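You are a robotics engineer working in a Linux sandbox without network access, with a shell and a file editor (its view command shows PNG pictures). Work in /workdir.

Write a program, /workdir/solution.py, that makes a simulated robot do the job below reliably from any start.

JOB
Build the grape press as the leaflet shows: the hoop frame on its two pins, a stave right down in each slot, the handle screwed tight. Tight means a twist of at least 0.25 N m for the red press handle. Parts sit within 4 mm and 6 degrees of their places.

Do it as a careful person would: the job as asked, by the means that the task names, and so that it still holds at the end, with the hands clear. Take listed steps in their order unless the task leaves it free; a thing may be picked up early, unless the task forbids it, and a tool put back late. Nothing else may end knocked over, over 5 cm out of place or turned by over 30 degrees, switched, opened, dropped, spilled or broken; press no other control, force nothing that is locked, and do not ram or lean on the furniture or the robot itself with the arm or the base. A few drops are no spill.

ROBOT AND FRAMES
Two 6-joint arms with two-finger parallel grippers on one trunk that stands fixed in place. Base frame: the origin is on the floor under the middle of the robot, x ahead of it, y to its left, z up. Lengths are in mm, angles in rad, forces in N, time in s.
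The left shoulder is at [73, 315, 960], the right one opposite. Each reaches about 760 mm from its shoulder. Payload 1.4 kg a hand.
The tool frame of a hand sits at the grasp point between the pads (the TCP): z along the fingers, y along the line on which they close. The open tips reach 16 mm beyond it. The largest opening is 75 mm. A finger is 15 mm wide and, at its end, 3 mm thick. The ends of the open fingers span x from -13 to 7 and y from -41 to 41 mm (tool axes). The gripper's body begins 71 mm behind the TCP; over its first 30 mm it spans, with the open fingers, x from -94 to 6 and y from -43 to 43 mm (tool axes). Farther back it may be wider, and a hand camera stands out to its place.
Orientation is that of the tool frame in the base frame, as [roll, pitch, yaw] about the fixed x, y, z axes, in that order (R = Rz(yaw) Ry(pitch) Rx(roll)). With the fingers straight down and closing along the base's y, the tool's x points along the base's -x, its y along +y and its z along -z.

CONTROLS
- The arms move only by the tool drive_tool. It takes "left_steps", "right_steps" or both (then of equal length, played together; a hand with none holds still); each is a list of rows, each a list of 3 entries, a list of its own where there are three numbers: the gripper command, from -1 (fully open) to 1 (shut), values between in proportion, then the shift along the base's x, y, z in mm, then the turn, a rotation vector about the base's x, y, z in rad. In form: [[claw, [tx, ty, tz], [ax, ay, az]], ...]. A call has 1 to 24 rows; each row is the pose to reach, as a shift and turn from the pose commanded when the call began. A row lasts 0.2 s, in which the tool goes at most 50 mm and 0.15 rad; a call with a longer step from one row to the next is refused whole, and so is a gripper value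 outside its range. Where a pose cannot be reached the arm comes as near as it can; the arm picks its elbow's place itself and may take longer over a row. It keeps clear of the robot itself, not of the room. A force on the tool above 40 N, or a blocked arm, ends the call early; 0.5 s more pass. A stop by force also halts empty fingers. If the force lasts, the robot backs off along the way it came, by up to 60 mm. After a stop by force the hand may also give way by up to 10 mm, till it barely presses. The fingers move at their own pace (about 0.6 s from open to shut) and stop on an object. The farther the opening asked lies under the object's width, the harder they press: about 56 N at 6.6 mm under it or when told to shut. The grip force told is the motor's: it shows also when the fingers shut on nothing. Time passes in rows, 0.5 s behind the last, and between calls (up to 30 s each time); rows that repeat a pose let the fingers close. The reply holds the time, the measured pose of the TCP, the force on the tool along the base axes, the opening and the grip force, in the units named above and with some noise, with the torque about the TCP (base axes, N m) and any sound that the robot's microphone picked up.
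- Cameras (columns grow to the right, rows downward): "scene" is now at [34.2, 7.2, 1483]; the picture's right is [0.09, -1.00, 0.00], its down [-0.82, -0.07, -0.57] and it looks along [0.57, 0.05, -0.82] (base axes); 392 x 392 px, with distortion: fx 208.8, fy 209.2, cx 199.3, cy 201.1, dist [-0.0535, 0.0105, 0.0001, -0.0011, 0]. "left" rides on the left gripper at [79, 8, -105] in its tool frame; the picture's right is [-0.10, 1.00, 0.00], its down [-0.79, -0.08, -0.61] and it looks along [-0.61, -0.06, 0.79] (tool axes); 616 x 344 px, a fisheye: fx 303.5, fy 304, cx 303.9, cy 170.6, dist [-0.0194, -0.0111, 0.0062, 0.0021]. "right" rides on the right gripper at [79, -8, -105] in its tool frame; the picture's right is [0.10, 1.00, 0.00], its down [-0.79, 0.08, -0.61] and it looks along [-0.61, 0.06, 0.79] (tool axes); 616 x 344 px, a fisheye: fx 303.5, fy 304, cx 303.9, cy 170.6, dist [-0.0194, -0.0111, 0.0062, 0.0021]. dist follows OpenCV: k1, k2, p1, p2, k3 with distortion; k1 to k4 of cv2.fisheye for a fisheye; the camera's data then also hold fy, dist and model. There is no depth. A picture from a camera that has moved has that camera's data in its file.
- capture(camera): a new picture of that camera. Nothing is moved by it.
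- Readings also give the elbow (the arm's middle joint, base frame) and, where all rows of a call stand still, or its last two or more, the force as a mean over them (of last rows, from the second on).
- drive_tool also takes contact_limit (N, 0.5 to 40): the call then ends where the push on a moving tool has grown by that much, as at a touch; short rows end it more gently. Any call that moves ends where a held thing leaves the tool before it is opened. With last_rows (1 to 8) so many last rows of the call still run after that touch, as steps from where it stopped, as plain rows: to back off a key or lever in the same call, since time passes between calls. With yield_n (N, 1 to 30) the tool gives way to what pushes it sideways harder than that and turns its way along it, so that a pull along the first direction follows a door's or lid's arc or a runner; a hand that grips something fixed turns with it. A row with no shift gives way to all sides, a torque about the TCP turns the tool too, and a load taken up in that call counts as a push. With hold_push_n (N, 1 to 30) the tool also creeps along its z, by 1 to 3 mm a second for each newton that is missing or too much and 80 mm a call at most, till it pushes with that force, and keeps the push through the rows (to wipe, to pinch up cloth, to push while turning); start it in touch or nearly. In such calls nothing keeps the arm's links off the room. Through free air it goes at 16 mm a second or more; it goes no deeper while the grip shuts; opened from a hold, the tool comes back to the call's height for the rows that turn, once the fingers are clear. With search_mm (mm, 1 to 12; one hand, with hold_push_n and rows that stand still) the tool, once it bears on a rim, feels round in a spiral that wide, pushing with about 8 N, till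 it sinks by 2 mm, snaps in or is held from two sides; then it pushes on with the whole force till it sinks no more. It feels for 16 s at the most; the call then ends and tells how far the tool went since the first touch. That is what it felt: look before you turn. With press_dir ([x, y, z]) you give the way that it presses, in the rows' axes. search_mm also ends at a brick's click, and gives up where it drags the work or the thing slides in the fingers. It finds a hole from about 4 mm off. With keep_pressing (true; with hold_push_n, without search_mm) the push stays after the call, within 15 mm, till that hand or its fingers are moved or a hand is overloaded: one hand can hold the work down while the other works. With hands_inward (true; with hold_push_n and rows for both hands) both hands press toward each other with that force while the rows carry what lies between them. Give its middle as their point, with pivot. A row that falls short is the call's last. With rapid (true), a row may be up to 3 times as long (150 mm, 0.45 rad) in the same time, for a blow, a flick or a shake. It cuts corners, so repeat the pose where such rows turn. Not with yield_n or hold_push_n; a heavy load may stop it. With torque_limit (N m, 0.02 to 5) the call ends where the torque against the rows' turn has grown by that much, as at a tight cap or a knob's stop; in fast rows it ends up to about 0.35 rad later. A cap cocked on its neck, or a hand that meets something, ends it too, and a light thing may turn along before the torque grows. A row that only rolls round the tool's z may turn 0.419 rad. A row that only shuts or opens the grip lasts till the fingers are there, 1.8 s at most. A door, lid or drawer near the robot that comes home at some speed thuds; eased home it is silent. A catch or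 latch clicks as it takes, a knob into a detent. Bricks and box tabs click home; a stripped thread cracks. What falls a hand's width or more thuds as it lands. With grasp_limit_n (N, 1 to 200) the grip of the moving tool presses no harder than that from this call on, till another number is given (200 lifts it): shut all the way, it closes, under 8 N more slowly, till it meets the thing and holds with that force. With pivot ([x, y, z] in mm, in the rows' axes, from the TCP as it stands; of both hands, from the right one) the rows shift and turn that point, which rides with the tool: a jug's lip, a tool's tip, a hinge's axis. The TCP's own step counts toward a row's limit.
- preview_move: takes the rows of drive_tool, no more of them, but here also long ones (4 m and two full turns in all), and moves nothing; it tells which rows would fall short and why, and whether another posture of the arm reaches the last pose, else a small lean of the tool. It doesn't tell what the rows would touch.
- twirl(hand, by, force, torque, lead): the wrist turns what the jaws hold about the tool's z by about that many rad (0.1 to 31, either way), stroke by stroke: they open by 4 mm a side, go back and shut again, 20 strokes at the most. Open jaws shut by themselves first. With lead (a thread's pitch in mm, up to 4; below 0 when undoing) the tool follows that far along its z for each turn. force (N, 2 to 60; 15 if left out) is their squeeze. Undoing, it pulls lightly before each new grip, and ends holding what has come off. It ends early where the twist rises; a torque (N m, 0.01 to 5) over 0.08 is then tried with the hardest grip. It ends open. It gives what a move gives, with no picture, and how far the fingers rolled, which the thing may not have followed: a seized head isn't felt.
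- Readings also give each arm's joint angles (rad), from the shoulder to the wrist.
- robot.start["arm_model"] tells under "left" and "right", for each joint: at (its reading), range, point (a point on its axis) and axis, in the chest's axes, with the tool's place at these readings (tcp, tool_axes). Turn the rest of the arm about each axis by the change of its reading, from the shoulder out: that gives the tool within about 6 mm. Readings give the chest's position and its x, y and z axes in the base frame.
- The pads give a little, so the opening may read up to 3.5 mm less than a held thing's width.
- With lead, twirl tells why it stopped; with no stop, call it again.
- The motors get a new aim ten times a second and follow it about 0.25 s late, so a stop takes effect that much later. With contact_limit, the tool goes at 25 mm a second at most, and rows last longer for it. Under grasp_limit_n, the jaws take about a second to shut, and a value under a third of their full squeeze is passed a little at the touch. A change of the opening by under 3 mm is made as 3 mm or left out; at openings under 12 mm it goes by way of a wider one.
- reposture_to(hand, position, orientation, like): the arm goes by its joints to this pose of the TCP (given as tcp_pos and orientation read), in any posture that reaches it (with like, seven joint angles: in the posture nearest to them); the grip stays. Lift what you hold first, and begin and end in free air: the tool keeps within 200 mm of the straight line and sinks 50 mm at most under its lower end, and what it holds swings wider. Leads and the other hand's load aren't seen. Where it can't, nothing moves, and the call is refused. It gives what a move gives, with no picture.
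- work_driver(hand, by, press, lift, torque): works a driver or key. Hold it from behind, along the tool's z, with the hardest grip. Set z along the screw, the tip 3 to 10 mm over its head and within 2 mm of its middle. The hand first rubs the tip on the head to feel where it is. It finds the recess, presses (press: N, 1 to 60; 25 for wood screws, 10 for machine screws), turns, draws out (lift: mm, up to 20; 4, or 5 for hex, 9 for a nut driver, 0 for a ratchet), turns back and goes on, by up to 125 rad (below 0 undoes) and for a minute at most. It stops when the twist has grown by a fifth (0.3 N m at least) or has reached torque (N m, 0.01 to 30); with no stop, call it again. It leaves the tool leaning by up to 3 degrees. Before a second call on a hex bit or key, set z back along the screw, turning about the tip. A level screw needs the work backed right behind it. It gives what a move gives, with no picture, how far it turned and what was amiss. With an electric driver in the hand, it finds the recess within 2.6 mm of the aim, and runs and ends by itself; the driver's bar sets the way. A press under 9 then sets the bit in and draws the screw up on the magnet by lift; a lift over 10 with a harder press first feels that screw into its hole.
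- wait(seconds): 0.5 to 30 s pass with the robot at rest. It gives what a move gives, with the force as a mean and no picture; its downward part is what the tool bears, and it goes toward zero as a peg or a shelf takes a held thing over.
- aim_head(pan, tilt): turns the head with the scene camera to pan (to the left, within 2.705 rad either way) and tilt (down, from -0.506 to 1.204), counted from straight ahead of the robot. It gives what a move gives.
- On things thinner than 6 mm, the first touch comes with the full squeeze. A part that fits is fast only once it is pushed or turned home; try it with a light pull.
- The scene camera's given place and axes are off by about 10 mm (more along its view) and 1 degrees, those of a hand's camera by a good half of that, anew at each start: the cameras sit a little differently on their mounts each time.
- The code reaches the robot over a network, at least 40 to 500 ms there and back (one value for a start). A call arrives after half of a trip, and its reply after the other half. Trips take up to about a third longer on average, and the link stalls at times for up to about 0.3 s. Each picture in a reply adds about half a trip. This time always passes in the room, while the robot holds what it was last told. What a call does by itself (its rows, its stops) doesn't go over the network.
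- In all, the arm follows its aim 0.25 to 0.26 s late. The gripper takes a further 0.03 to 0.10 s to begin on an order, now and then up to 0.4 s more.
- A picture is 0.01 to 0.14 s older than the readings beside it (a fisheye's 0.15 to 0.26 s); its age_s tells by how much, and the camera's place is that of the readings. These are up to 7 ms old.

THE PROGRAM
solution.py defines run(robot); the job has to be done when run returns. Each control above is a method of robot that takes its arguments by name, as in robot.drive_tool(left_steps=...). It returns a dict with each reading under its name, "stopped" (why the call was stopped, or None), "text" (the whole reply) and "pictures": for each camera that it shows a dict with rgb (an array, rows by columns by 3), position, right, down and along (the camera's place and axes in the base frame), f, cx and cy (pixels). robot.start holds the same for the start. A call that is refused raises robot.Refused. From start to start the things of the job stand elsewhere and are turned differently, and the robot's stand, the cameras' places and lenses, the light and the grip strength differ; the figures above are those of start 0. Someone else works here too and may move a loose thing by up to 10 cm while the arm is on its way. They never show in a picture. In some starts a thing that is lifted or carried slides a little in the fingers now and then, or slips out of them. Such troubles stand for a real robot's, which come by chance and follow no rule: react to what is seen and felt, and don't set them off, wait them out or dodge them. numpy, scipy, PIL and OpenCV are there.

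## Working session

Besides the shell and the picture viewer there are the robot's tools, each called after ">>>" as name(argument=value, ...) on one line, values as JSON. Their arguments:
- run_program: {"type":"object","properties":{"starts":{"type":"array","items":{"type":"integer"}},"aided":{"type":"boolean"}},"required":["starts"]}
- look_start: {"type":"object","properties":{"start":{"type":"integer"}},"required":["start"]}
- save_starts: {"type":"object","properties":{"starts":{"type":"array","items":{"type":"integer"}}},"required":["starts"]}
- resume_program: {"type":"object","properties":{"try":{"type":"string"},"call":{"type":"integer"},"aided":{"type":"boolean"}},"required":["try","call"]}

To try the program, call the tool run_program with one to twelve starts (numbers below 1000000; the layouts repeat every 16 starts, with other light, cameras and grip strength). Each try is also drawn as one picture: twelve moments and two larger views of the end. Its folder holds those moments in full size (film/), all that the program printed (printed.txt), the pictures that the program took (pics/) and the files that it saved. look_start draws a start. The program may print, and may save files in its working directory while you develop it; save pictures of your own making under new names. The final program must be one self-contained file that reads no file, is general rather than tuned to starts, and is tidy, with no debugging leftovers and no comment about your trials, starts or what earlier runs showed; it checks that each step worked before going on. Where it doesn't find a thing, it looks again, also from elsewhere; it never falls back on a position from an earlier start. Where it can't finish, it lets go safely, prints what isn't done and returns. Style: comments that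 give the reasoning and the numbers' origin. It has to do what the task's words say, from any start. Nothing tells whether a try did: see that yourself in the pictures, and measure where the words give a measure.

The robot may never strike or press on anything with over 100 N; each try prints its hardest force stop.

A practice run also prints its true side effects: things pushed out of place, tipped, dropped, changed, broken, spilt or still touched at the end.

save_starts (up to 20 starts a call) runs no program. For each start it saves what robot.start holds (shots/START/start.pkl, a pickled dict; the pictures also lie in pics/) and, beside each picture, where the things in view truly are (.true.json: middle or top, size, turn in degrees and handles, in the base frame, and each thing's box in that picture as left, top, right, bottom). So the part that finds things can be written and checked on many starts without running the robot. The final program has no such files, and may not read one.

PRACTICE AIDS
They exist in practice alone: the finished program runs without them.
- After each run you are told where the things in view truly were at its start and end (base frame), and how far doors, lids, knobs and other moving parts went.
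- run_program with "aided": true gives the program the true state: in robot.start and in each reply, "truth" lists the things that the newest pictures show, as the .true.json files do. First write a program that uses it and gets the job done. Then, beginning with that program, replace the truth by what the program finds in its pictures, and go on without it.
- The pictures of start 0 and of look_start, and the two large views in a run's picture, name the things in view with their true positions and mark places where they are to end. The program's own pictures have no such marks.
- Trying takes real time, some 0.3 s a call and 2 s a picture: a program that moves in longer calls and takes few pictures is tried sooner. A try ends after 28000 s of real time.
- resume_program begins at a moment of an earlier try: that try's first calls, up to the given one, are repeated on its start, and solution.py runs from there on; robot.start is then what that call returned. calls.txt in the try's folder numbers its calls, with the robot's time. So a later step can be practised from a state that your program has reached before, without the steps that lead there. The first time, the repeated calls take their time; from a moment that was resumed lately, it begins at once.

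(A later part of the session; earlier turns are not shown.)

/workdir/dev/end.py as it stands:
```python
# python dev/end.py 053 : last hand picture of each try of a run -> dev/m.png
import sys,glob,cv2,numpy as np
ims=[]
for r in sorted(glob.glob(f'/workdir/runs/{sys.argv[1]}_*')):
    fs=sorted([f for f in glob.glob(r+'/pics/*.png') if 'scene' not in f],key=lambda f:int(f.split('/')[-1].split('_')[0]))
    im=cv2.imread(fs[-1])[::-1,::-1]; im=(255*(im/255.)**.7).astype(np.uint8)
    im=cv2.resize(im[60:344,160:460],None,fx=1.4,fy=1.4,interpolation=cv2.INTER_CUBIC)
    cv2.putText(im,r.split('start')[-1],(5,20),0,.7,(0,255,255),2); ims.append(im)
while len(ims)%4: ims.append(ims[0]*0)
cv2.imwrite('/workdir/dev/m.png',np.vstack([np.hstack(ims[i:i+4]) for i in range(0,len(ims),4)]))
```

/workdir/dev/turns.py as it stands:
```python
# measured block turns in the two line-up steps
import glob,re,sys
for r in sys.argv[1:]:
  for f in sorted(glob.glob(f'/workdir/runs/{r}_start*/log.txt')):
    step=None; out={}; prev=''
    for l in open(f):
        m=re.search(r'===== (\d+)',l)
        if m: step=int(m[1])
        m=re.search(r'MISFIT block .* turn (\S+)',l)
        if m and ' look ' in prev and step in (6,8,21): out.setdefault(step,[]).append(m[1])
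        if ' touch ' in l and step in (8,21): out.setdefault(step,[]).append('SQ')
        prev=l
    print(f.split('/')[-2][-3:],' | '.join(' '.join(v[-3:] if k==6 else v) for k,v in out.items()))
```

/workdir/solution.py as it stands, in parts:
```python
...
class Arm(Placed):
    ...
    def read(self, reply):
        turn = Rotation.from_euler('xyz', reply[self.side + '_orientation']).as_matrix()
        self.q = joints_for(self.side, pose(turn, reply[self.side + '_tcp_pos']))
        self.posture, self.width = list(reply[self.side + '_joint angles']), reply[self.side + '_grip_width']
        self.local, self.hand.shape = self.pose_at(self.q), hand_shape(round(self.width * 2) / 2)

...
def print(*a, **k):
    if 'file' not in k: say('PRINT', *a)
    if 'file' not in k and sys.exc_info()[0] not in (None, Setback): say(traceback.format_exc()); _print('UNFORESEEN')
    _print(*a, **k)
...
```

>>> run_program(starts=[286,287,288,290,291,292,293,294,295,296,297,299])

```text
start 286: the program ran to its end; ended at 1378 s after 655 calls; force stops 0; side effects: none; picture: runs/083_start286/film.png
truly, at the start (base frame, mm): grape press base middle [432.0, 37.0, 830.0], turned -93.0 degrees; steel strainer middle [542.0, -160.0, 751.0], turned -82.0 degrees; round pressing board middle [545.0, -349.0, 755.0], turned -174.0 degrees; pressing block middle [409.0, -160.0, 749.0], turned -84.0 degrees; pressing block middle [321.0, -154.0, 749.0], turned -82.0 degrees; pressing block middle [402.0, -280.0, 749.0], turned -168.0 degrees; brass thrust collar middle [361.0, -407.0, 751.0], turned -58.0 degrees; slotted hoop frame middle [501.0, 317.0, 782.0], turned -92.0 degrees; oak stave middle [263.0, 455.0, 802.0], turned -77.0 degrees; oak stave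 middle [272.0, 414.0, 802.0], turned -77.0 degrees; oak stave middle [281.0, 374.0, 802.0], turned -77.0 degrees; oak stave middle [291.0, 333.0, 802.0], turned -77.0 degrees; oak stave middle [300.0, 292.0, 802.0], turned -77.0 degrees; oak stave middle [309.0, 251.0, 802.0], turned -77.0 degrees; oak stave middle [314.0, 467.0, 802.0], turned -77.0 degrees; oak stave middle [323.0, 426.0, 802.0], turned -77.0 degrees
truly, at the end (base frame, mm): grape press base middle [432.0, 37.0, 830.0], turned -94.0 degrees; steel strainer middle [441.0, 36.0, 785.0], turned -61.0 degrees; round pressing board middle [442.0, 36.0, 811.0], turned -130.0 degrees; pressing block middle [443.0, 35.0, 835.0], turned -91.0 degrees; pressing block middle [443.0, 38.0, 853.0], turned -3.0 degrees; pressing block middle [443.0, 37.0, 871.0], turned -95.0 degrees; brass thrust collar middle [442.0, 37.0, 891.0], turned -3.0 degrees; slotted hoop frame middle [443.0, 37.0, 816.0], turned -94.0 degrees; oak stave middle [439.0, -30.0, 832.0], turned 177.0 degrees; oak stave middle [500.0, 0.0, 832.0], turned -124.0 degrees; oak stave middle [503.0, 68.0, 832.0], turned 117.0 degrees; oak stave middle [447.0, 105.0, 832.0], turned -4.0 degrees; oak stave middle [386.0, 75.0, 832.0], turned -123.0 degrees; oak stave middle [382.0, 7.0, 832.0], turned -64.0 degrees; oak stave middle [473.0, -23.0, 832.0], turned -154.0 degrees; oak stave middle [510.0, 33.0, 832.0], turned -93.0 degrees
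The press is built.

start 287: the program ran to its end; ended at 1316 s after 696 calls; force stops 0; side effects: none; picture: runs/083_start287/film.png
truly, at the start (base frame, mm): grape press base middle [520.0, 97.0, 830.0], turned -96.0 degrees; steel strainer middle [633.0, -109.0, 751.0], turned -96.0 degrees; round pressing board middle [665.0, -349.0, 755.0], turned 72.0 degrees; pressing block middle [552.0, -234.0, 749.0], turned -172.0 degrees; pressing block middle [496.0, -93.0, 749.0], turned -127.0 degrees; pressing block middle [389.0, -116.0, 749.0], turned -73.0 degrees; brass thrust collar middle [386.0, -243.0, 751.0], turned 110.0 degrees; slotted hoop frame middle [605.0, 374.0, 782.0], turned -96.0 degrees; oak stave middle [385.0, 529.0, 802.0], turned -88.0 degrees; oak stave middle [387.0, 487.0, 802.0], turned -88.0 degrees; oak stave middle [388.0, 445.0, 802.0], turned -88.0 degrees; oak stave middle [389.0, 403.0, 802.0], turned -88.0 degrees; oak stave middle [390.0, 361.0, 802.0], turned -88.0 degrees; oak stave middle [391.0, 319.0, 802.0], turned -88.0 degrees; oak stave middle [437.0, 530.0, 802.0], turned -88.0 degrees; oak stave middle [439.0, 488.0, 802.0], turned -88.0 degrees
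truly, at the end (base frame, mm): grape press base middle [449.0, 84.0, 830.0], turned -95.0 degrees; round pressing board middle [459.0, 84.0, 811.0], turned 112.0 degrees; pressing block middle [461.0, 84.0, 871.0], turned -95.0 degrees; pressing block middle [459.0, 84.0, 835.0], turned -95.0 degrees; pressing block middle [460.0, 84.0, 853.0], turned -5.0 degrees; brass thrust collar middle [459.0, 82.0, 891.0], turned 139.0 degrees; slotted hoop frame middle [460.0, 83.0, 816.0], turned -95.0 degrees; oak stave middle [454.0, 15.0, 832.0], turned 175.0 degrees; oak stave middle [516.0, 45.0, 832.0], turned -125.0 degrees; oak stave middle [521.0, 112.0, 832.0], turned -65.0 degrees; oak stave middle [466.0, 151.0, 832.0], turned 175.0 degrees; oak stave middle [404.0, 122.0, 832.0], turned -125.0 degrees; oak stave middle [399.0, 54.0, 832.0], turned -65.0 degrees; oak stave middle [489.0, 21.0, 832.0], turned -155.0 degrees; oak stave middle [527.0, 78.0, 832.0], turned -95.0 degrees; oak stave middle [499.0, 139.0, 832.0], turned 145.0 degrees
The press is built.

start 288: the program ran to its end; ended at 1565 s after 777 calls; force stops 0; side effects: none; picture: runs/083_start288/film.png
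truly, at the start (base frame, mm): grape press base middle [635.0, 61.0, 830.0], turned -88.0 degrees; steel strainer middle [707.0, -171.0, 751.0], turned -100.0 degrees; round pressing board middle [751.0, -352.0, 755.0], turned 110.0 degrees; pressing block middle [510.0, -376.0, 749.0], turned 18.0 degrees; pressing block middle [412.0, 48.0, 749.0], turned -118.0 degrees; pressing block middle [496.0, -135.0, 749.0], turned 86.0 degrees; brass thrust collar middle [557.0, -173.0, 751.0], turned 102.0 degrees; slotted hoop frame middle [629.0, 327.0, 782.0], turned -104.0 degrees; oak stave middle [435.0, 449.0, 802.0], turned -93.0 degrees; oak stave middle [432.0, 407.0, 802.0], turned -93.0 degrees; oak stave middle [430.0, 365.0, 802.0], turned -93.0 degrees; oak stave middle [428.0, 323.0, 802.0], turned -93.0 degrees; oak stave middle [425.0, 281.0, 802.0], turned -93.0 degrees; oak stave middle [423.0, 239.0, 802.0], turned -93.0 degrees; oak stave middle [487.0, 446.0, 802.0], turned -93.0 degrees; oak stave middle [484.0, 404.0, 802.0], turned -93.0 degrees
truly, at the end (base frame, mm): grape press base middle [494.0, 46.0, 830.0], turned -85.0 degrees; steel strainer middle [504.0, 46.0, 785.0], turned -93.0 degrees; round pressing board middle [504.0, 47.0, 811.0], turned 144.0 degrees; pressing block middle [504.0, 48.0, 853.0], turned 4.0 degrees; pressing block middle [506.0, 47.0, 871.0], turned -87.0 degrees; pressing block middle [506.0, 48.0, 835.0], turned 95.0 degrees; brass thrust collar middle [504.0, 47.0, 891.0], turned 127.0 degrees; slotted hoop frame middle [505.0, 47.0, 816.0], turned -86.0 degrees; oak stave middle [510.0, -20.0, 832.0], turned -176.0 degrees; oak stave middle [566.0, 18.0, 832.0], turned -116.0 degrees; oak stave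 middle [561.0, 86.0, 832.0], turned 124.0 degrees; oak stave middle [500.0, 115.0, 832.0], turned -176.0 degrees; oak stave middle [444.0, 77.0, 832.0], turned -115.0 degrees; oak stave middle [449.0, 9.0, 832.0], turned -56.0 degrees; oak stave middle [544.0, -9.0, 832.0], turned -145.0 degrees; oak stave middle [573.0, 52.0, 832.0], turned -86.0 degrees
The press is built.

start 290: the program ran to its end; ended at 1334 s after 702 calls; force stops 0; side effects: none; picture: runs/083_start290/film.png
truly, at the start (base frame, mm): grape press base middle [494.0, 52.0, 830.0], turned -96.0 degrees; steel strainer middle [563.0, -190.0, 751.0], turned -117.0 degrees; round pressing board middle [544.0, -385.0, 755.0], turned 178.0 degrees; pressing block middle [306.0, 70.0, 749.0], turned -83.0 degrees; pressing block middle [443.0, -150.0, 749.0], turned -101.0 degrees; pressing block middle [308.0, -155.0, 749.0], turned -89.0 degrees; brass thrust collar middle [406.0, -384.0, 751.0], turned -57.0 degrees; slotted hoop frame middle [544.0, 310.0, 782.0], turned -98.0 degrees; oak stave middle [340.0, 461.0, 802.0], turned -92.0 degrees; oak stave middle [338.0, 419.0, 802.0], turned -92.0 degrees; oak stave middle [337.0, 377.0, 802.0], turned -92.0 degrees; oak stave middle [335.0, 335.0, 802.0], turned -92.0 degrees; oak stave middle [334.0, 293.0, 802.0], turned -92.0 degrees; oak stave middle [332.0, 251.0, 802.0], turned -92.0 degrees; oak stave middle [392.0, 459.0, 802.0], turned -92.0 degrees; oak stave middle [390.0, 417.0, 802.0], turned -92.0 degrees
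truly, at the end (base frame, mm): grape press base middle [412.0, 42.0, 830.0], turned -92.0 degrees; steel strainer middle [421.0, 42.0, 785.0], turned -99.0 degrees; round pressing board middle [421.0, 41.0, 811.0], turned -128.0 degrees; pressing block middle [423.0, 43.0, 871.0], turned -90.0 degrees; pressing block middle [421.0, 43.0, 835.0], turned -91.0 degrees; pressing block middle [422.0, 43.0, 853.0], turned -1.0 degrees; brass thrust collar middle [421.0, 42.0, 891.0], turned 0.0 degrees; slotted hoop frame middle [423.0, 42.0, 816.0], turned 88.0 degrees; oak stave middle [420.0, -25.0, 832.0], turned 178.0 degrees; oak stave middle [480.0, 7.0, 832.0], turned -122.0 degrees; oak stave middle [483.0, 74.0, 832.0], turned 118.0 degrees; oak stave middle [425.0, 111.0, 832.0], turned 178.0 degrees; oak stave middle [365.0, 79.0, 832.0], turned -122.0 degrees; oak stave middle [363.0, 11.0, 832.0], turned -62.0 degrees; oak stave middle [454.0, -17.0, 832.0], turned -152.0 degrees; oak stave middle [490.0, 40.0, 832.0], turned -92.0 degrees
The press is built.

start 291: the program ran to its end; ended at 1881 s after 810 calls; force stops 0; side effects: none; picture: runs/083_start291/film.png
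truly, at the start (base frame, mm): grape press base middle [573.0, 50.0, 830.0], turned -92.0 degrees; steel strainer middle [632.0, -168.0, 751.0], turned -90.0 degrees; round pressing board middle [674.0, -317.0, 755.0], turned -89.0 degrees; pressing block middle [736.0, -188.0, 749.0], turned -96.0 degrees; pressing block middle [544.0, -409.0, 749.0], turned -111.0 degrees; pressing block middle [455.0, -247.0, 749.0], turned -3.0 degrees; brass thrust collar middle [522.0, -111.0, 751.0], turned -147.0 degrees; slotted hoop frame middle [664.0, 348.0, 782.0], turned -75.0 degrees; oak stave middle [413.0, 473.0, 802.0], turned -85.0 degrees; oak stave middle [417.0, 431.0, 802.0], turned -85.0 degrees; oak stave middle [420.0, 390.0, 802.0], turned -85.0 degrees; oak stave middle [424.0, 348.0, 802.0], turned -85.0 degrees; oak stave middle [427.0, 306.0, 802.0], turned -85.0 degrees; oak stave middle [431.0, 264.0, 802.0], turned -85.0 degrees; oak stave middle [465.0, 478.0, 802.0], turned -85.0 degrees; oak stave middle [469.0, 436.0, 802.0], turned -85.0 degrees
truly, at the end (base frame, mm): grape press base middle [488.0, 50.0, 830.0], turned -93.0 degrees; round pressing board middle [499.0, 50.0, 811.0], turned -52.0 degrees; pressing block middle [500.0, 48.0, 871.0], turned -93.0 degrees; pressing block middle [498.0, 49.0, 853.0], turned 178.0 degrees; pressing block middle [499.0, 51.0, 835.0], turned 87.0 degrees; brass thrust collar middle [498.0, 50.0, 891.0], turned -158.0 degrees; slotted hoop frame middle [499.0, 50.0, 816.0], turned -93.0 degrees; oak stave middle [495.0, -18.0, 832.0], turned 177.0 degrees; oak stave middle [556.0, 13.0, 832.0], turned -123.0 degrees; oak stave middle [559.0, 81.0, 832.0], turned -63.0 degrees; oak stave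 middle [503.0, 118.0, 832.0], turned 177.0 degrees; oak stave middle [442.0, 87.0, 832.0], turned -123.0 degrees; oak stave middle [438.0, 19.0, 832.0], turned -63.0 degrees; oak stave middle [530.0, -11.0, 832.0], turned -153.0 degrees; oak stave middle [566.0, 46.0, 832.0], turned -93.0 degrees; oak stave middle [536.0, 107.0, 832.0], turned 147.0 degrees
collar: stopped in row 6 (right hand): the held thing left the tool; the commanded pose is now the measured one
The press is built.

start 292: the program ran to its end; ended at 1426 s after 676 calls; force stops 0; side effects: none; picture: runs/083_start292/film.png
truly, at the start (base frame, mm): grape press base middle [486.0, 107.0, 830.0], turned -86.0 degrees; steel strainer middle [620.0, -127.0, 751.0], turned -91.0 degrees; round pressing board middle [624.0, -309.0, 755.0], turned -78.0 degrees; pressing block middle [452.0, -318.0, 749.0], turned -40.0 degrees; pressing block middle [426.0, -90.0, 749.0], turned -104.0 degrees; pressing block middle [343.0, -77.0, 749.0], turned -91.0 degrees; brass thrust collar middle [427.0, -196.0, 751.0], turned 65.0 degrees; slotted hoop frame middle [503.0, 393.0, 782.0], turned -92.0 degrees; oak stave middle [321.0, 510.0, 802.0], turned -90.0 degrees; oak stave middle [321.0, 468.0, 802.0], turned -90.0 degrees; oak stave middle [321.0, 426.0, 802.0], turned -90.0 degrees; oak stave middle [321.0, 384.0, 802.0], turned -90.0 degrees; oak stave middle [321.0, 342.0, 802.0], turned -90.0 degrees; oak stave middle [321.0, 300.0, 802.0], turned -90.0 degrees; oak stave middle [373.0, 510.0, 802.0], turned -90.0 degrees; oak stave middle [373.0, 468.0, 802.0], turned -90.0 degrees
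truly, at the end (base frame, mm): grape press base middle [412.0, 88.0, 830.0], turned -84.0 degrees; steel strainer middle [422.0, 89.0, 785.0], turned -64.0 degrees; round pressing board middle [422.0, 89.0, 811.0], turned -29.0 degrees; pressing block middle [424.0, 88.0, 871.0], turned 97.0 degrees; pressing block middle [423.0, 91.0, 835.0], turned -84.0 degrees; pressing block middle [424.0, 91.0, 853.0], turned 6.0 degrees; brass thrust collar middle [422.0, 89.0, 891.0], turned 99.0 degrees; slotted hoop frame middle [422.0, 90.0, 816.0], turned -84.0 degrees; oak stave middle [430.0, 23.0, 832.0], turned -174.0 degrees; oak stave middle [484.0, 62.0, 832.0], turned -114.0 degrees; oak stave middle [477.0, 130.0, 832.0], turned 126.0 degrees; oak stave middle [415.0, 157.0, 832.0], turned -174.0 degrees; oak stave middle [360.0, 118.0, 832.0], turned -114.0 degrees; oak stave middle [367.0, 50.0, 832.0], turned -54.0 degrees; oak stave middle [462.0, 35.0, 832.0], turned -144.0 degrees; oak stave middle [490.0, 97.0, 832.0], turned -85.0 degrees
The press is built.

start 293: the program ran to its end; ended at 1676 s after 765 calls; force stops 0; side effects: none; picture: runs/083_start293/film.png
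truly, at the start (base frame, mm): grape press base middle [570.0, 1.0, 830.0], turned -180.0 degrees; steel strainer middle [619.0, -247.0, 751.0], turned 168.0 degrees; round pressing board middle [706.0, -440.0, 755.0], turned 52.0 degrees; pressing block middle [517.0, -194.0, 749.0], turned -92.0 degrees; pressing block middle [452.0, -208.0, 749.0], turned -85.0 degrees; pressing block middle [367.0, -199.0, 749.0], turned -76.0 degrees; brass thrust collar middle [408.0, -81.0, 751.0], turned 113.0 degrees; slotted hoop frame middle [604.0, 275.0, 782.0], turned -79.0 degrees; oak stave middle [417.0, 380.0, 802.0], turned -91.0 degrees; oak stave middle [417.0, 338.0, 802.0], turned -91.0 degrees; oak stave middle [417.0, 296.0, 802.0], turned -91.0 degrees; oak stave middle [416.0, 254.0, 802.0], turned -91.0 degrees; oak stave middle [416.0, 212.0, 802.0], turned -91.0 degrees; oak stave middle [415.0, 170.0, 802.0], turned -91.0 degrees; oak stave middle [469.0, 380.0, 802.0], turned -91.0 degrees; oak stave middle [469.0, 338.0, 802.0], turned -91.0 degrees
truly, at the end (base frame, mm): grape press base middle [442.0, 0.0, 830.0], turned 177.0 degrees; steel strainer middle [440.0, -12.0, 785.0], turned -168.0 degrees; round pressing board middle [442.0, -11.0, 811.0], turned 99.0 degrees; pressing block middle [442.0, -13.0, 871.0], turned -179.0 degrees; pressing block middle [443.0, -12.0, 835.0], turned 179.0 degrees; pressing block middle [442.0, -11.0, 853.0], turned -92.0 degrees; brass thrust collar middle [442.0, -13.0, 891.0], turned 112.0 degrees; slotted hoop frame middle [441.0, -11.0, 816.0], turned -3.0 degrees; oak stave middle [373.0, -8.0, 832.0], turned -93.0 degrees; oak stave middle [404.0, -68.0, 832.0], turned 147.0 degrees; oak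 stave middle [472.0, -71.0, 832.0], turned -153.0 degrees; oak stave middle [509.0, -14.0, 832.0], turned -93.0 degrees; oak stave middle [478.0, 46.0, 832.0], turned -33.0 degrees; oak stave middle [410.0, 49.0, 832.0], turned -153.0 degrees; oak stave middle [381.0, -42.0, 832.0], turned 117.0 degrees; oak stave middle [438.0, -79.0, 832.0], turned 177.0 degrees
The press is built.

start 294: the program ran to its end; ended at 1393 s after 703 calls; force stops 0; side effects: none; picture: runs/083_start294/film.png
truly, at the start (base frame, mm): grape press base middle [479.0, 3.0, 830.0], turned -87.0 degrees; steel strainer middle [622.0, -216.0, 751.0], turned -93.0 degrees; round pressing board middle [600.0, -350.0, 755.0], turned -90.0 degrees; pressing block middle [745.0, -374.0, 749.0], turned 125.0 degrees; pressing block middle [382.0, -182.0, 749.0], turned -94.0 degrees; pressing block middle [448.0, -310.0, 749.0], turned -82.0 degrees; brass thrust collar middle [515.0, -209.0, 751.0], turned 67.0 degrees; slotted hoop frame middle [566.0, 287.0, 782.0], turned -96.0 degrees; oak stave middle [371.0, 402.0, 802.0], turned -90.0 degrees; oak stave middle [371.0, 360.0, 802.0], turned -90.0 degrees; oak stave middle [371.0, 318.0, 802.0], turned -90.0 degrees; oak stave middle [371.0, 276.0, 802.0], turned -90.0 degrees; oak stave middle [371.0, 234.0, 802.0], turned -90.0 degrees; oak stave middle [371.0, 192.0, 802.0], turned -90.0 degrees; oak stave middle [423.0, 402.0, 802.0], turned -90.0 degrees; oak stave middle [423.0, 360.0, 802.0], turned -90.0 degrees
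truly, at the end (base frame, mm): grape press base middle [439.0, 11.0, 830.0], turned -90.0 degrees; steel strainer middle [448.0, 11.0, 785.0], turned -66.0 degrees; round pressing board middle [450.0, 12.0, 811.0], turned -49.0 degrees; pressing block middle [450.0, 13.0, 871.0], turned -89.0 degrees; pressing block middle [450.0, 11.0, 835.0], turned -89.0 degrees; pressing block middle [450.0, 13.0, 853.0], turned 0.0 degrees; brass thrust collar middle [450.0, 11.0, 891.0], turned 91.0 degrees; slotted hoop frame middle [449.0, 12.0, 816.0], turned -90.0 degrees; oak stave middle [449.0, -56.0, 832.0], turned -180.0 degrees; oak stave middle [508.0, -22.0, 832.0], turned -119.0 degrees; oak stave middle [508.0, 46.0, 832.0], turned 120.0 degrees; oak stave middle [449.0, 80.0, 832.0], turned -179.0 degrees; oak stave middle [391.0, 46.0, 832.0], turned -120.0 degrees; oak stave middle [391.0, -22.0, 832.0], turned -60.0 degrees; oak stave middle [484.0, -47.0, 832.0], turned -150.0 degrees; oak stave middle [517.0, 12.0, 832.0], turned -90.0 degrees
The press is built.

start 295: the program ran to its end; ended at 1312 s after 638 calls; force stops 0; side effects: none; picture: runs/083_start295/film.png
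truly, at the start (base frame, mm): grape press base middle [408.0, 57.0, 830.0], turned -88.0 degrees; steel strainer middle [536.0, -158.0, 751.0], turned 174.0 degrees; round pressing board middle [484.0, -389.0, 755.0], turned 129.0 degrees; pressing block middle [418.0, -136.0, 749.0], turned -83.0 degrees; pressing block middle [342.0, -186.0, 749.0], turned -107.0 degrees; pressing block middle [258.0, -170.0, 749.0], turned 64.0 degrees; brass thrust collar middle [456.0, -264.0, 751.0], turned -69.0 degrees; slotted hoop frame middle [490.0, 339.0, 782.0], turned -97.0 degrees; oak stave middle [263.0, 443.0, 802.0], turned -81.0 degrees; oak stave middle [269.0, 402.0, 802.0], turned -81.0 degrees; oak stave middle [276.0, 360.0, 802.0], turned -81.0 degrees; oak stave middle [282.0, 319.0, 802.0], turned -81.0 degrees; oak stave middle [288.0, 277.0, 802.0], turned -81.0 degrees; oak stave middle [295.0, 236.0, 802.0], turned -81.0 degrees; oak stave middle [315.0, 451.0, 802.0], turned -81.0 degrees; oak stave middle [321.0, 410.0, 802.0], turned -81.0 degrees
truly, at the end (base frame, mm): grape press base middle [408.0, 57.0, 830.0], turned -89.0 degrees; steel strainer middle [420.0, 57.0, 785.0], turned -159.0 degrees; round pressing board middle [418.0, 57.0, 811.0], turned -179.0 degrees; pressing block middle [418.0, 59.0, 835.0], turned -88.0 degrees; pressing block middle [418.0, 58.0, 853.0], turned -178.0 degrees; pressing block middle [419.0, 59.0, 871.0], turned 92.0 degrees; brass thrust collar middle [418.0, 59.0, 891.0], turned -32.0 degrees; slotted hoop frame middle [419.0, 58.0, 816.0], turned -88.0 degrees; oak stave middle [421.0, -10.0, 832.0], turned -178.0 degrees; oak stave middle [479.0, 26.0, 832.0], turned -117.0 degrees; oak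 stave middle [477.0, 94.0, 832.0], turned -58.0 degrees; oak stave middle [417.0, 126.0, 832.0], turned -178.0 degrees; oak stave middle [359.0, 91.0, 832.0], turned -118.0 degrees; oak stave middle [361.0, 23.0, 832.0], turned -58.0 degrees; oak stave middle [455.0, 0.0, 832.0], turned -148.0 degrees; oak stave middle [487.0, 61.0, 832.0], turned -88.0 degrees
The press is built.

start 296: the program ran to its end; ended at 1393 s after 728 calls; force stops 0; side effects: none; picture: runs/083_start296/film.png
truly, at the start (base frame, mm): grape press base middle [584.0, 41.0, 830.0], turned -92.0 degrees; steel strainer middle [594.0, -207.0, 751.0], turned -77.0 degrees; round pressing board middle [620.0, -389.0, 755.0], turned -74.0 degrees; pressing block middle [441.0, -275.0, 749.0], turned -46.0 degrees; pressing block middle [453.0, -162.0, 749.0], turned -115.0 degrees; pressing block middle [384.0, -103.0, 749.0], turned -92.0 degrees; brass thrust collar middle [489.0, -405.0, 751.0], turned 98.0 degrees; slotted hoop frame middle [588.0, 312.0, 782.0], turned -87.0 degrees; oak stave middle [371.0, 436.0, 802.0], turned -86.0 degrees; oak stave middle [374.0, 394.0, 802.0], turned -86.0 degrees; oak stave middle [377.0, 352.0, 802.0], turned -86.0 degrees; oak stave middle [380.0, 310.0, 802.0], turned -86.0 degrees; oak stave middle [384.0, 268.0, 802.0], turned -86.0 degrees; oak stave middle [387.0, 226.0, 802.0], turned -86.0 degrees; oak stave middle [423.0, 440.0, 802.0], turned -86.0 degrees; oak stave middle [426.0, 398.0, 802.0], turned -86.0 degrees
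truly, at the end (base frame, mm): grape press base middle [455.0, 22.0, 830.0], turned -88.0 degrees; steel strainer middle [464.0, 22.0, 785.0], turned -45.0 degrees; round pressing board middle [464.0, 22.0, 811.0], turned -25.0 degrees; pressing block middle [467.0, 21.0, 853.0], turned 1.0 degrees; pressing block middle [464.0, 23.0, 835.0], turned -88.0 degrees; pressing block middle [467.0, 23.0, 871.0], turned -87.0 degrees; brass thrust collar middle [466.0, 22.0, 891.0], turned 167.0 degrees; slotted hoop frame middle [465.0, 23.0, 816.0], turned 92.0 degrees; oak stave middle [467.0, -45.0, 832.0], turned -178.0 degrees; oak stave middle [525.0, -9.0, 832.0], turned -118.0 degrees; oak stave middle [523.0, 59.0, 832.0], turned 122.0 degrees; oak stave middle [463.0, 91.0, 832.0], turned -178.0 degrees; oak stave middle [406.0, 55.0, 832.0], turned -118.0 degrees; oak stave middle [408.0, -13.0, 832.0], turned -58.0 degrees; oak stave middle [501.0, -34.0, 832.0], turned -148.0 degrees; oak stave middle [533.0, 25.0, 832.0], turned -88.0 degrees
The press is built.

start 297: the program ran to its end; ended at 1444 s after 669 calls; force stops 0; side effects: none; picture: runs/083_start297/film.png
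truly, at the start (base frame, mm): grape press base middle [410.0, -409.0, 830.0], turned -135.0 degrees; steel strainer middle [376.0, -653.0, 751.0], turned 42.0 degrees; round pressing board middle [282.0, -785.0, 755.0], turned 148.0 degrees; pressing block middle [253.0, -551.0, 749.0], turned 120.0 degrees; pressing block middle [122.0, -516.0, 749.0], turned 8.0 degrees; pressing block middle [253.0, -324.0, 749.0], turned -141.0 degrees; brass thrust collar middle [183.0, -636.0, 751.0], turned -36.0 degrees; slotted hoop frame middle [642.0, -267.0, 782.0], turned -152.0 degrees; oak stave middle [588.0, -17.0, 802.0], turned -132.0 degrees; oak stave middle [560.0, -48.0, 802.0], turned -132.0 degrees; oak stave middle [532.0, -80.0, 802.0], turned -132.0 degrees; oak stave middle [504.0, -111.0, 802.0], turned -132.0 degrees; oak stave middle [476.0, -142.0, 802.0], turned -132.0 degrees; oak stave middle [448.0, -173.0, 802.0], turned -132.0 degrees; oak stave middle [627.0, -52.0, 802.0], turned -132.0 degrees; oak stave middle [599.0, -83.0, 802.0], turned -132.0 degrees
truly, at the end (base frame, mm): grape press base middle [410.0, -409.0, 830.0], turned -135.0 degrees; steel strainer middle [417.0, -416.0, 785.0], turned 72.0 degrees; round pressing board middle [418.0, -417.0, 811.0], turned -157.0 degrees; pressing block middle [419.0, -416.0, 853.0], turned 138.0 degrees; pressing block middle [418.0, -415.0, 871.0], turned 45.0 degrees; pressing block middle [419.0, -417.0, 835.0], turned 41.0 degrees; brass thrust collar middle [417.0, -416.0, 891.0], turned 3.0 degrees; slotted hoop frame middle [418.0, -417.0, 816.0], turned -135.0 degrees; oak stave middle [436.0, -351.0, 832.0], turned 165.0 degrees; oak stave middle [370.0, -465.0, 832.0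], turned 135.0 degrees; oak stave middle [436.0, -483.0, 832.0], turned -165.0 degrees; oak stave middle [484.0, -434.0, 832.0], turned -105.0 degrees; oak stave middle [466.0, -369.0, 832.0], turned 136.0 degrees; oak stave middle [353.0, -399.0, 832.0], turned -105.0 degrees; oak stave middle [370.0, -369.0, 832.0], turned -135.0 degrees; oak stave middle [401.0, -482.0, 832.0], turned 165.0 degrees
collar: stopped in row 5 (right hand): the held thing left the tool; the commanded pose is now the measured one
The press is built.

start 299: the program ran to its end; ended at 1551 s after 770 calls; force stops 0; side effects: none; picture: runs/083_start299/film.png
truly, at the start (base frame, mm): grape press base middle [586.0, -104.0, 830.0], turned -98.0 degrees; steel strainer middle [670.0, -305.0, 751.0], turned -90.0 degrees; round pressing board middle [757.0, -455.0, 755.0], turned 54.0 degrees; pressing block middle [554.0, -309.0, 749.0], turned -83.0 degrees; pressing block middle [498.0, -295.0, 749.0], turned -90.0 degrees; pressing block middle [420.0, -299.0, 749.0], turned 100.0 degrees; brass thrust collar middle [622.0, -464.0, 751.0], turned -73.0 degrees; slotted hoop frame middle [655.0, 157.0, 782.0], turned -95.0 degrees; oak stave middle [461.0, 312.0, 802.0], turned -93.0 degrees; oak stave middle [458.0, 270.0, 802.0], turned -93.0 degrees; oak stave middle [456.0, 228.0, 802.0], turned -93.0 degrees; oak stave middle [454.0, 186.0, 802.0], turned -93.0 degrees; oak stave middle [452.0, 144.0, 802.0], turned -93.0 degrees; oak stave middle [450.0, 102.0, 802.0], turned -93.0 degrees; oak stave middle [512.0, 309.0, 802.0], turned -93.0 degrees; oak stave middle [510.0, 267.0, 802.0], turned -93.0 degrees
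truly, at the end (base frame, mm): grape press base middle [480.0, -60.0, 830.0], turned -104.0 degrees; steel strainer middle [489.0, -62.0, 785.0], turned -62.0 degrees; round pressing board middle [489.0, -62.0, 811.0], turned 88.0 degrees; pressing block middle [490.0, -63.0, 871.0], turned 76.0 degrees; pressing block middle [489.0, -63.0, 835.0], turned -104.0 degrees; pressing block middle [490.0, -62.0, 853.0], turned 168.0 degrees; brass thrust collar middle [489.0, -62.0, 891.0], turned -30.0 degrees; slotted hoop frame middle [490.0, -62.0, 816.0], turned -104.0 degrees; oak stave middle [509.0, -127.0, 832.0], turned -164.0 degrees; oak stave middle [556.0, -78.0, 832.0], turned -104.0 degrees; oak stave middle [474.0, -128.0, 832.0], turned -13.0 degrees; oak stave middle [537.0, -12.0, 832.0], turned -44.0 degrees; oak stave middle [441.0, -15.0, 832.0], turned -134.0 degrees; oak stave middle [425.0, -81.0, 832.0], turned -74.0 degrees; oak stave middle [539.0, -109.0, 832.0], turned -134.0 degrees; oak stave middle [556.0, -43.0, 832.0], turned -74.0 degrees
The press is built.
```

```bash
cd /workdir; diff -r src /tmp/src_083 && echo same; python dev/turns.py 083; python dev/end.py 083
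```

```text
same
286 0.7 0.3 2.0 | -0.9 0.3 2.2 | -0.9 0.5
287 -0.2 0.0 0.5 | 0.2 -0.4 -0.5 | 0.4 -0.4
288 0.3 0.5 -1.1 | -1.0 0.4 -0.4 | -1.0 0.6
290 0.3 0.6 1.9 | 3.3 0.6 1.2 SQ 1.2 0.1 1.0 | 1.5 0.6
291 -0.0 1.7 -2.1 | -0.1 0.9 -1.0 | 0.5 1.5
292 1.3 0.4 1.0 | 2.4 0.4 -0.2 | 2.1 0.5
293 0.9 0.2 2.8 | 2.5 0.4 2.3 | 1.8 -0.0
294 0.2 -0.6 0.5 | 0.6 -0.6 1.0 | 0.5 -0.2
295 0.7 1.1 0.5 | 0.2 0.7 0.9 | 0.2 0.7
296 0.9 0.2 0.1 | 0.7 -0.6 0.1 | 1.2 -0.3
297 0.3 3.5 -4.1 | 0.9 3.6 -4.1 | 0.3 3.3
299 0.8 2.3 0.4 | 0.7 2.2 0.3 | 1.4 2.5
```

View /workdir/dev/m.png

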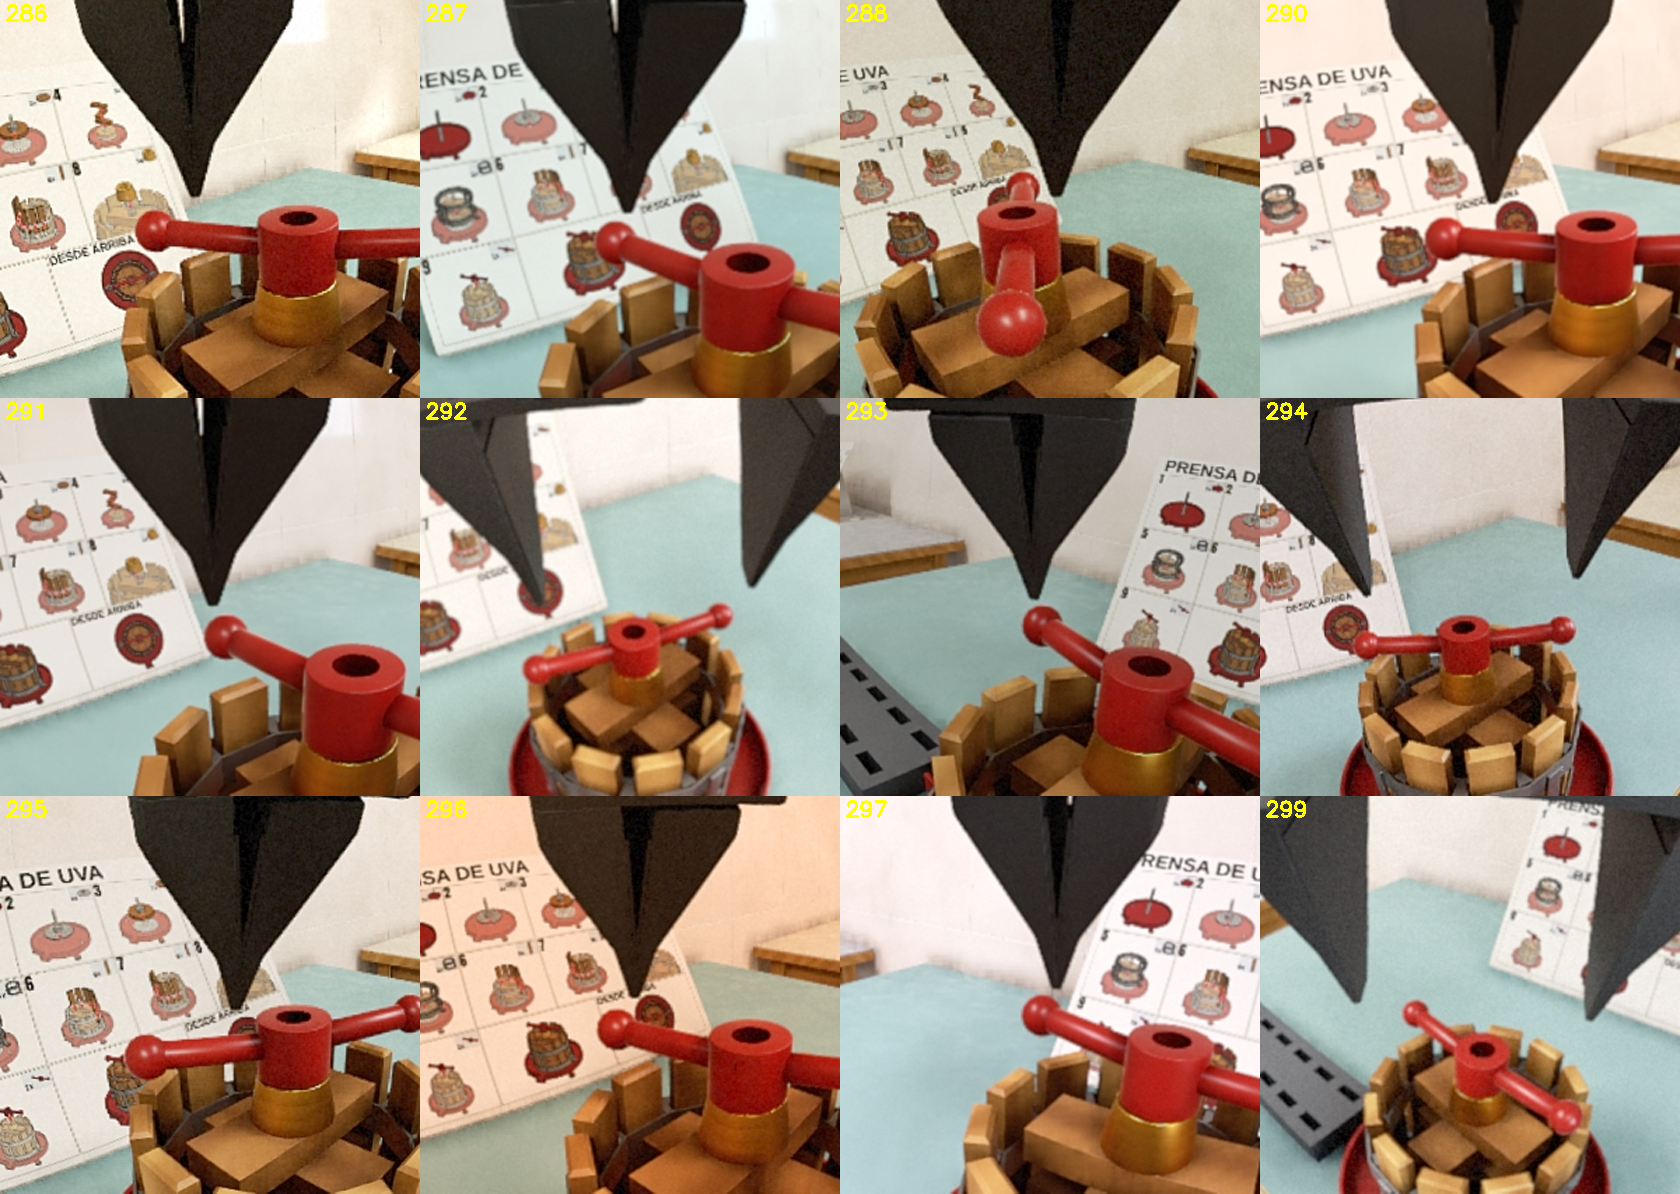

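```bash
cd /workdir && diff -r src /tmp/src_083 && echo same && cat src/*.py > solution.py && python -c "
import ast
s=open('solution.py').read()
t=ast.parse(s)
print(len(s.splitlines()),'lines')
" && grep -nE "open\(|pickle|imwrite|\.save\(|truth|DEBUG|debug|TODO|start [0-9]|run [0-9]|trial" solution.py | head -20; grep -c "print(" solution.py; grep -nE "^(import|from) " solution.py
```

```text
same
2614 lines
10
11:import contextlib
12:import functools
13:import itertools
14:from collections import Counter, namedtuple
16:import cv2
17:import numpy as np
18:from scipy.linalg import block_diag
19:from scipy.spatial import ConvexHull
20:from scipy.spatial.transform import Rotation
```

```bash
cd /workdir; wc -l src/*.py
```

```text
   181 src/a_geom.py
   466 src/b_vision.py
   206 src/c_parts.py
   218 src/d_arm.py
   450 src/e_world.py
   181 src/f_plan.py
   526 src/g_hands.py
   386 src/h_job.py
  2614 total
```

```bash
cd /workdir && cp solution.py /tmp/solution_084.py
```

```text
(no output)
```

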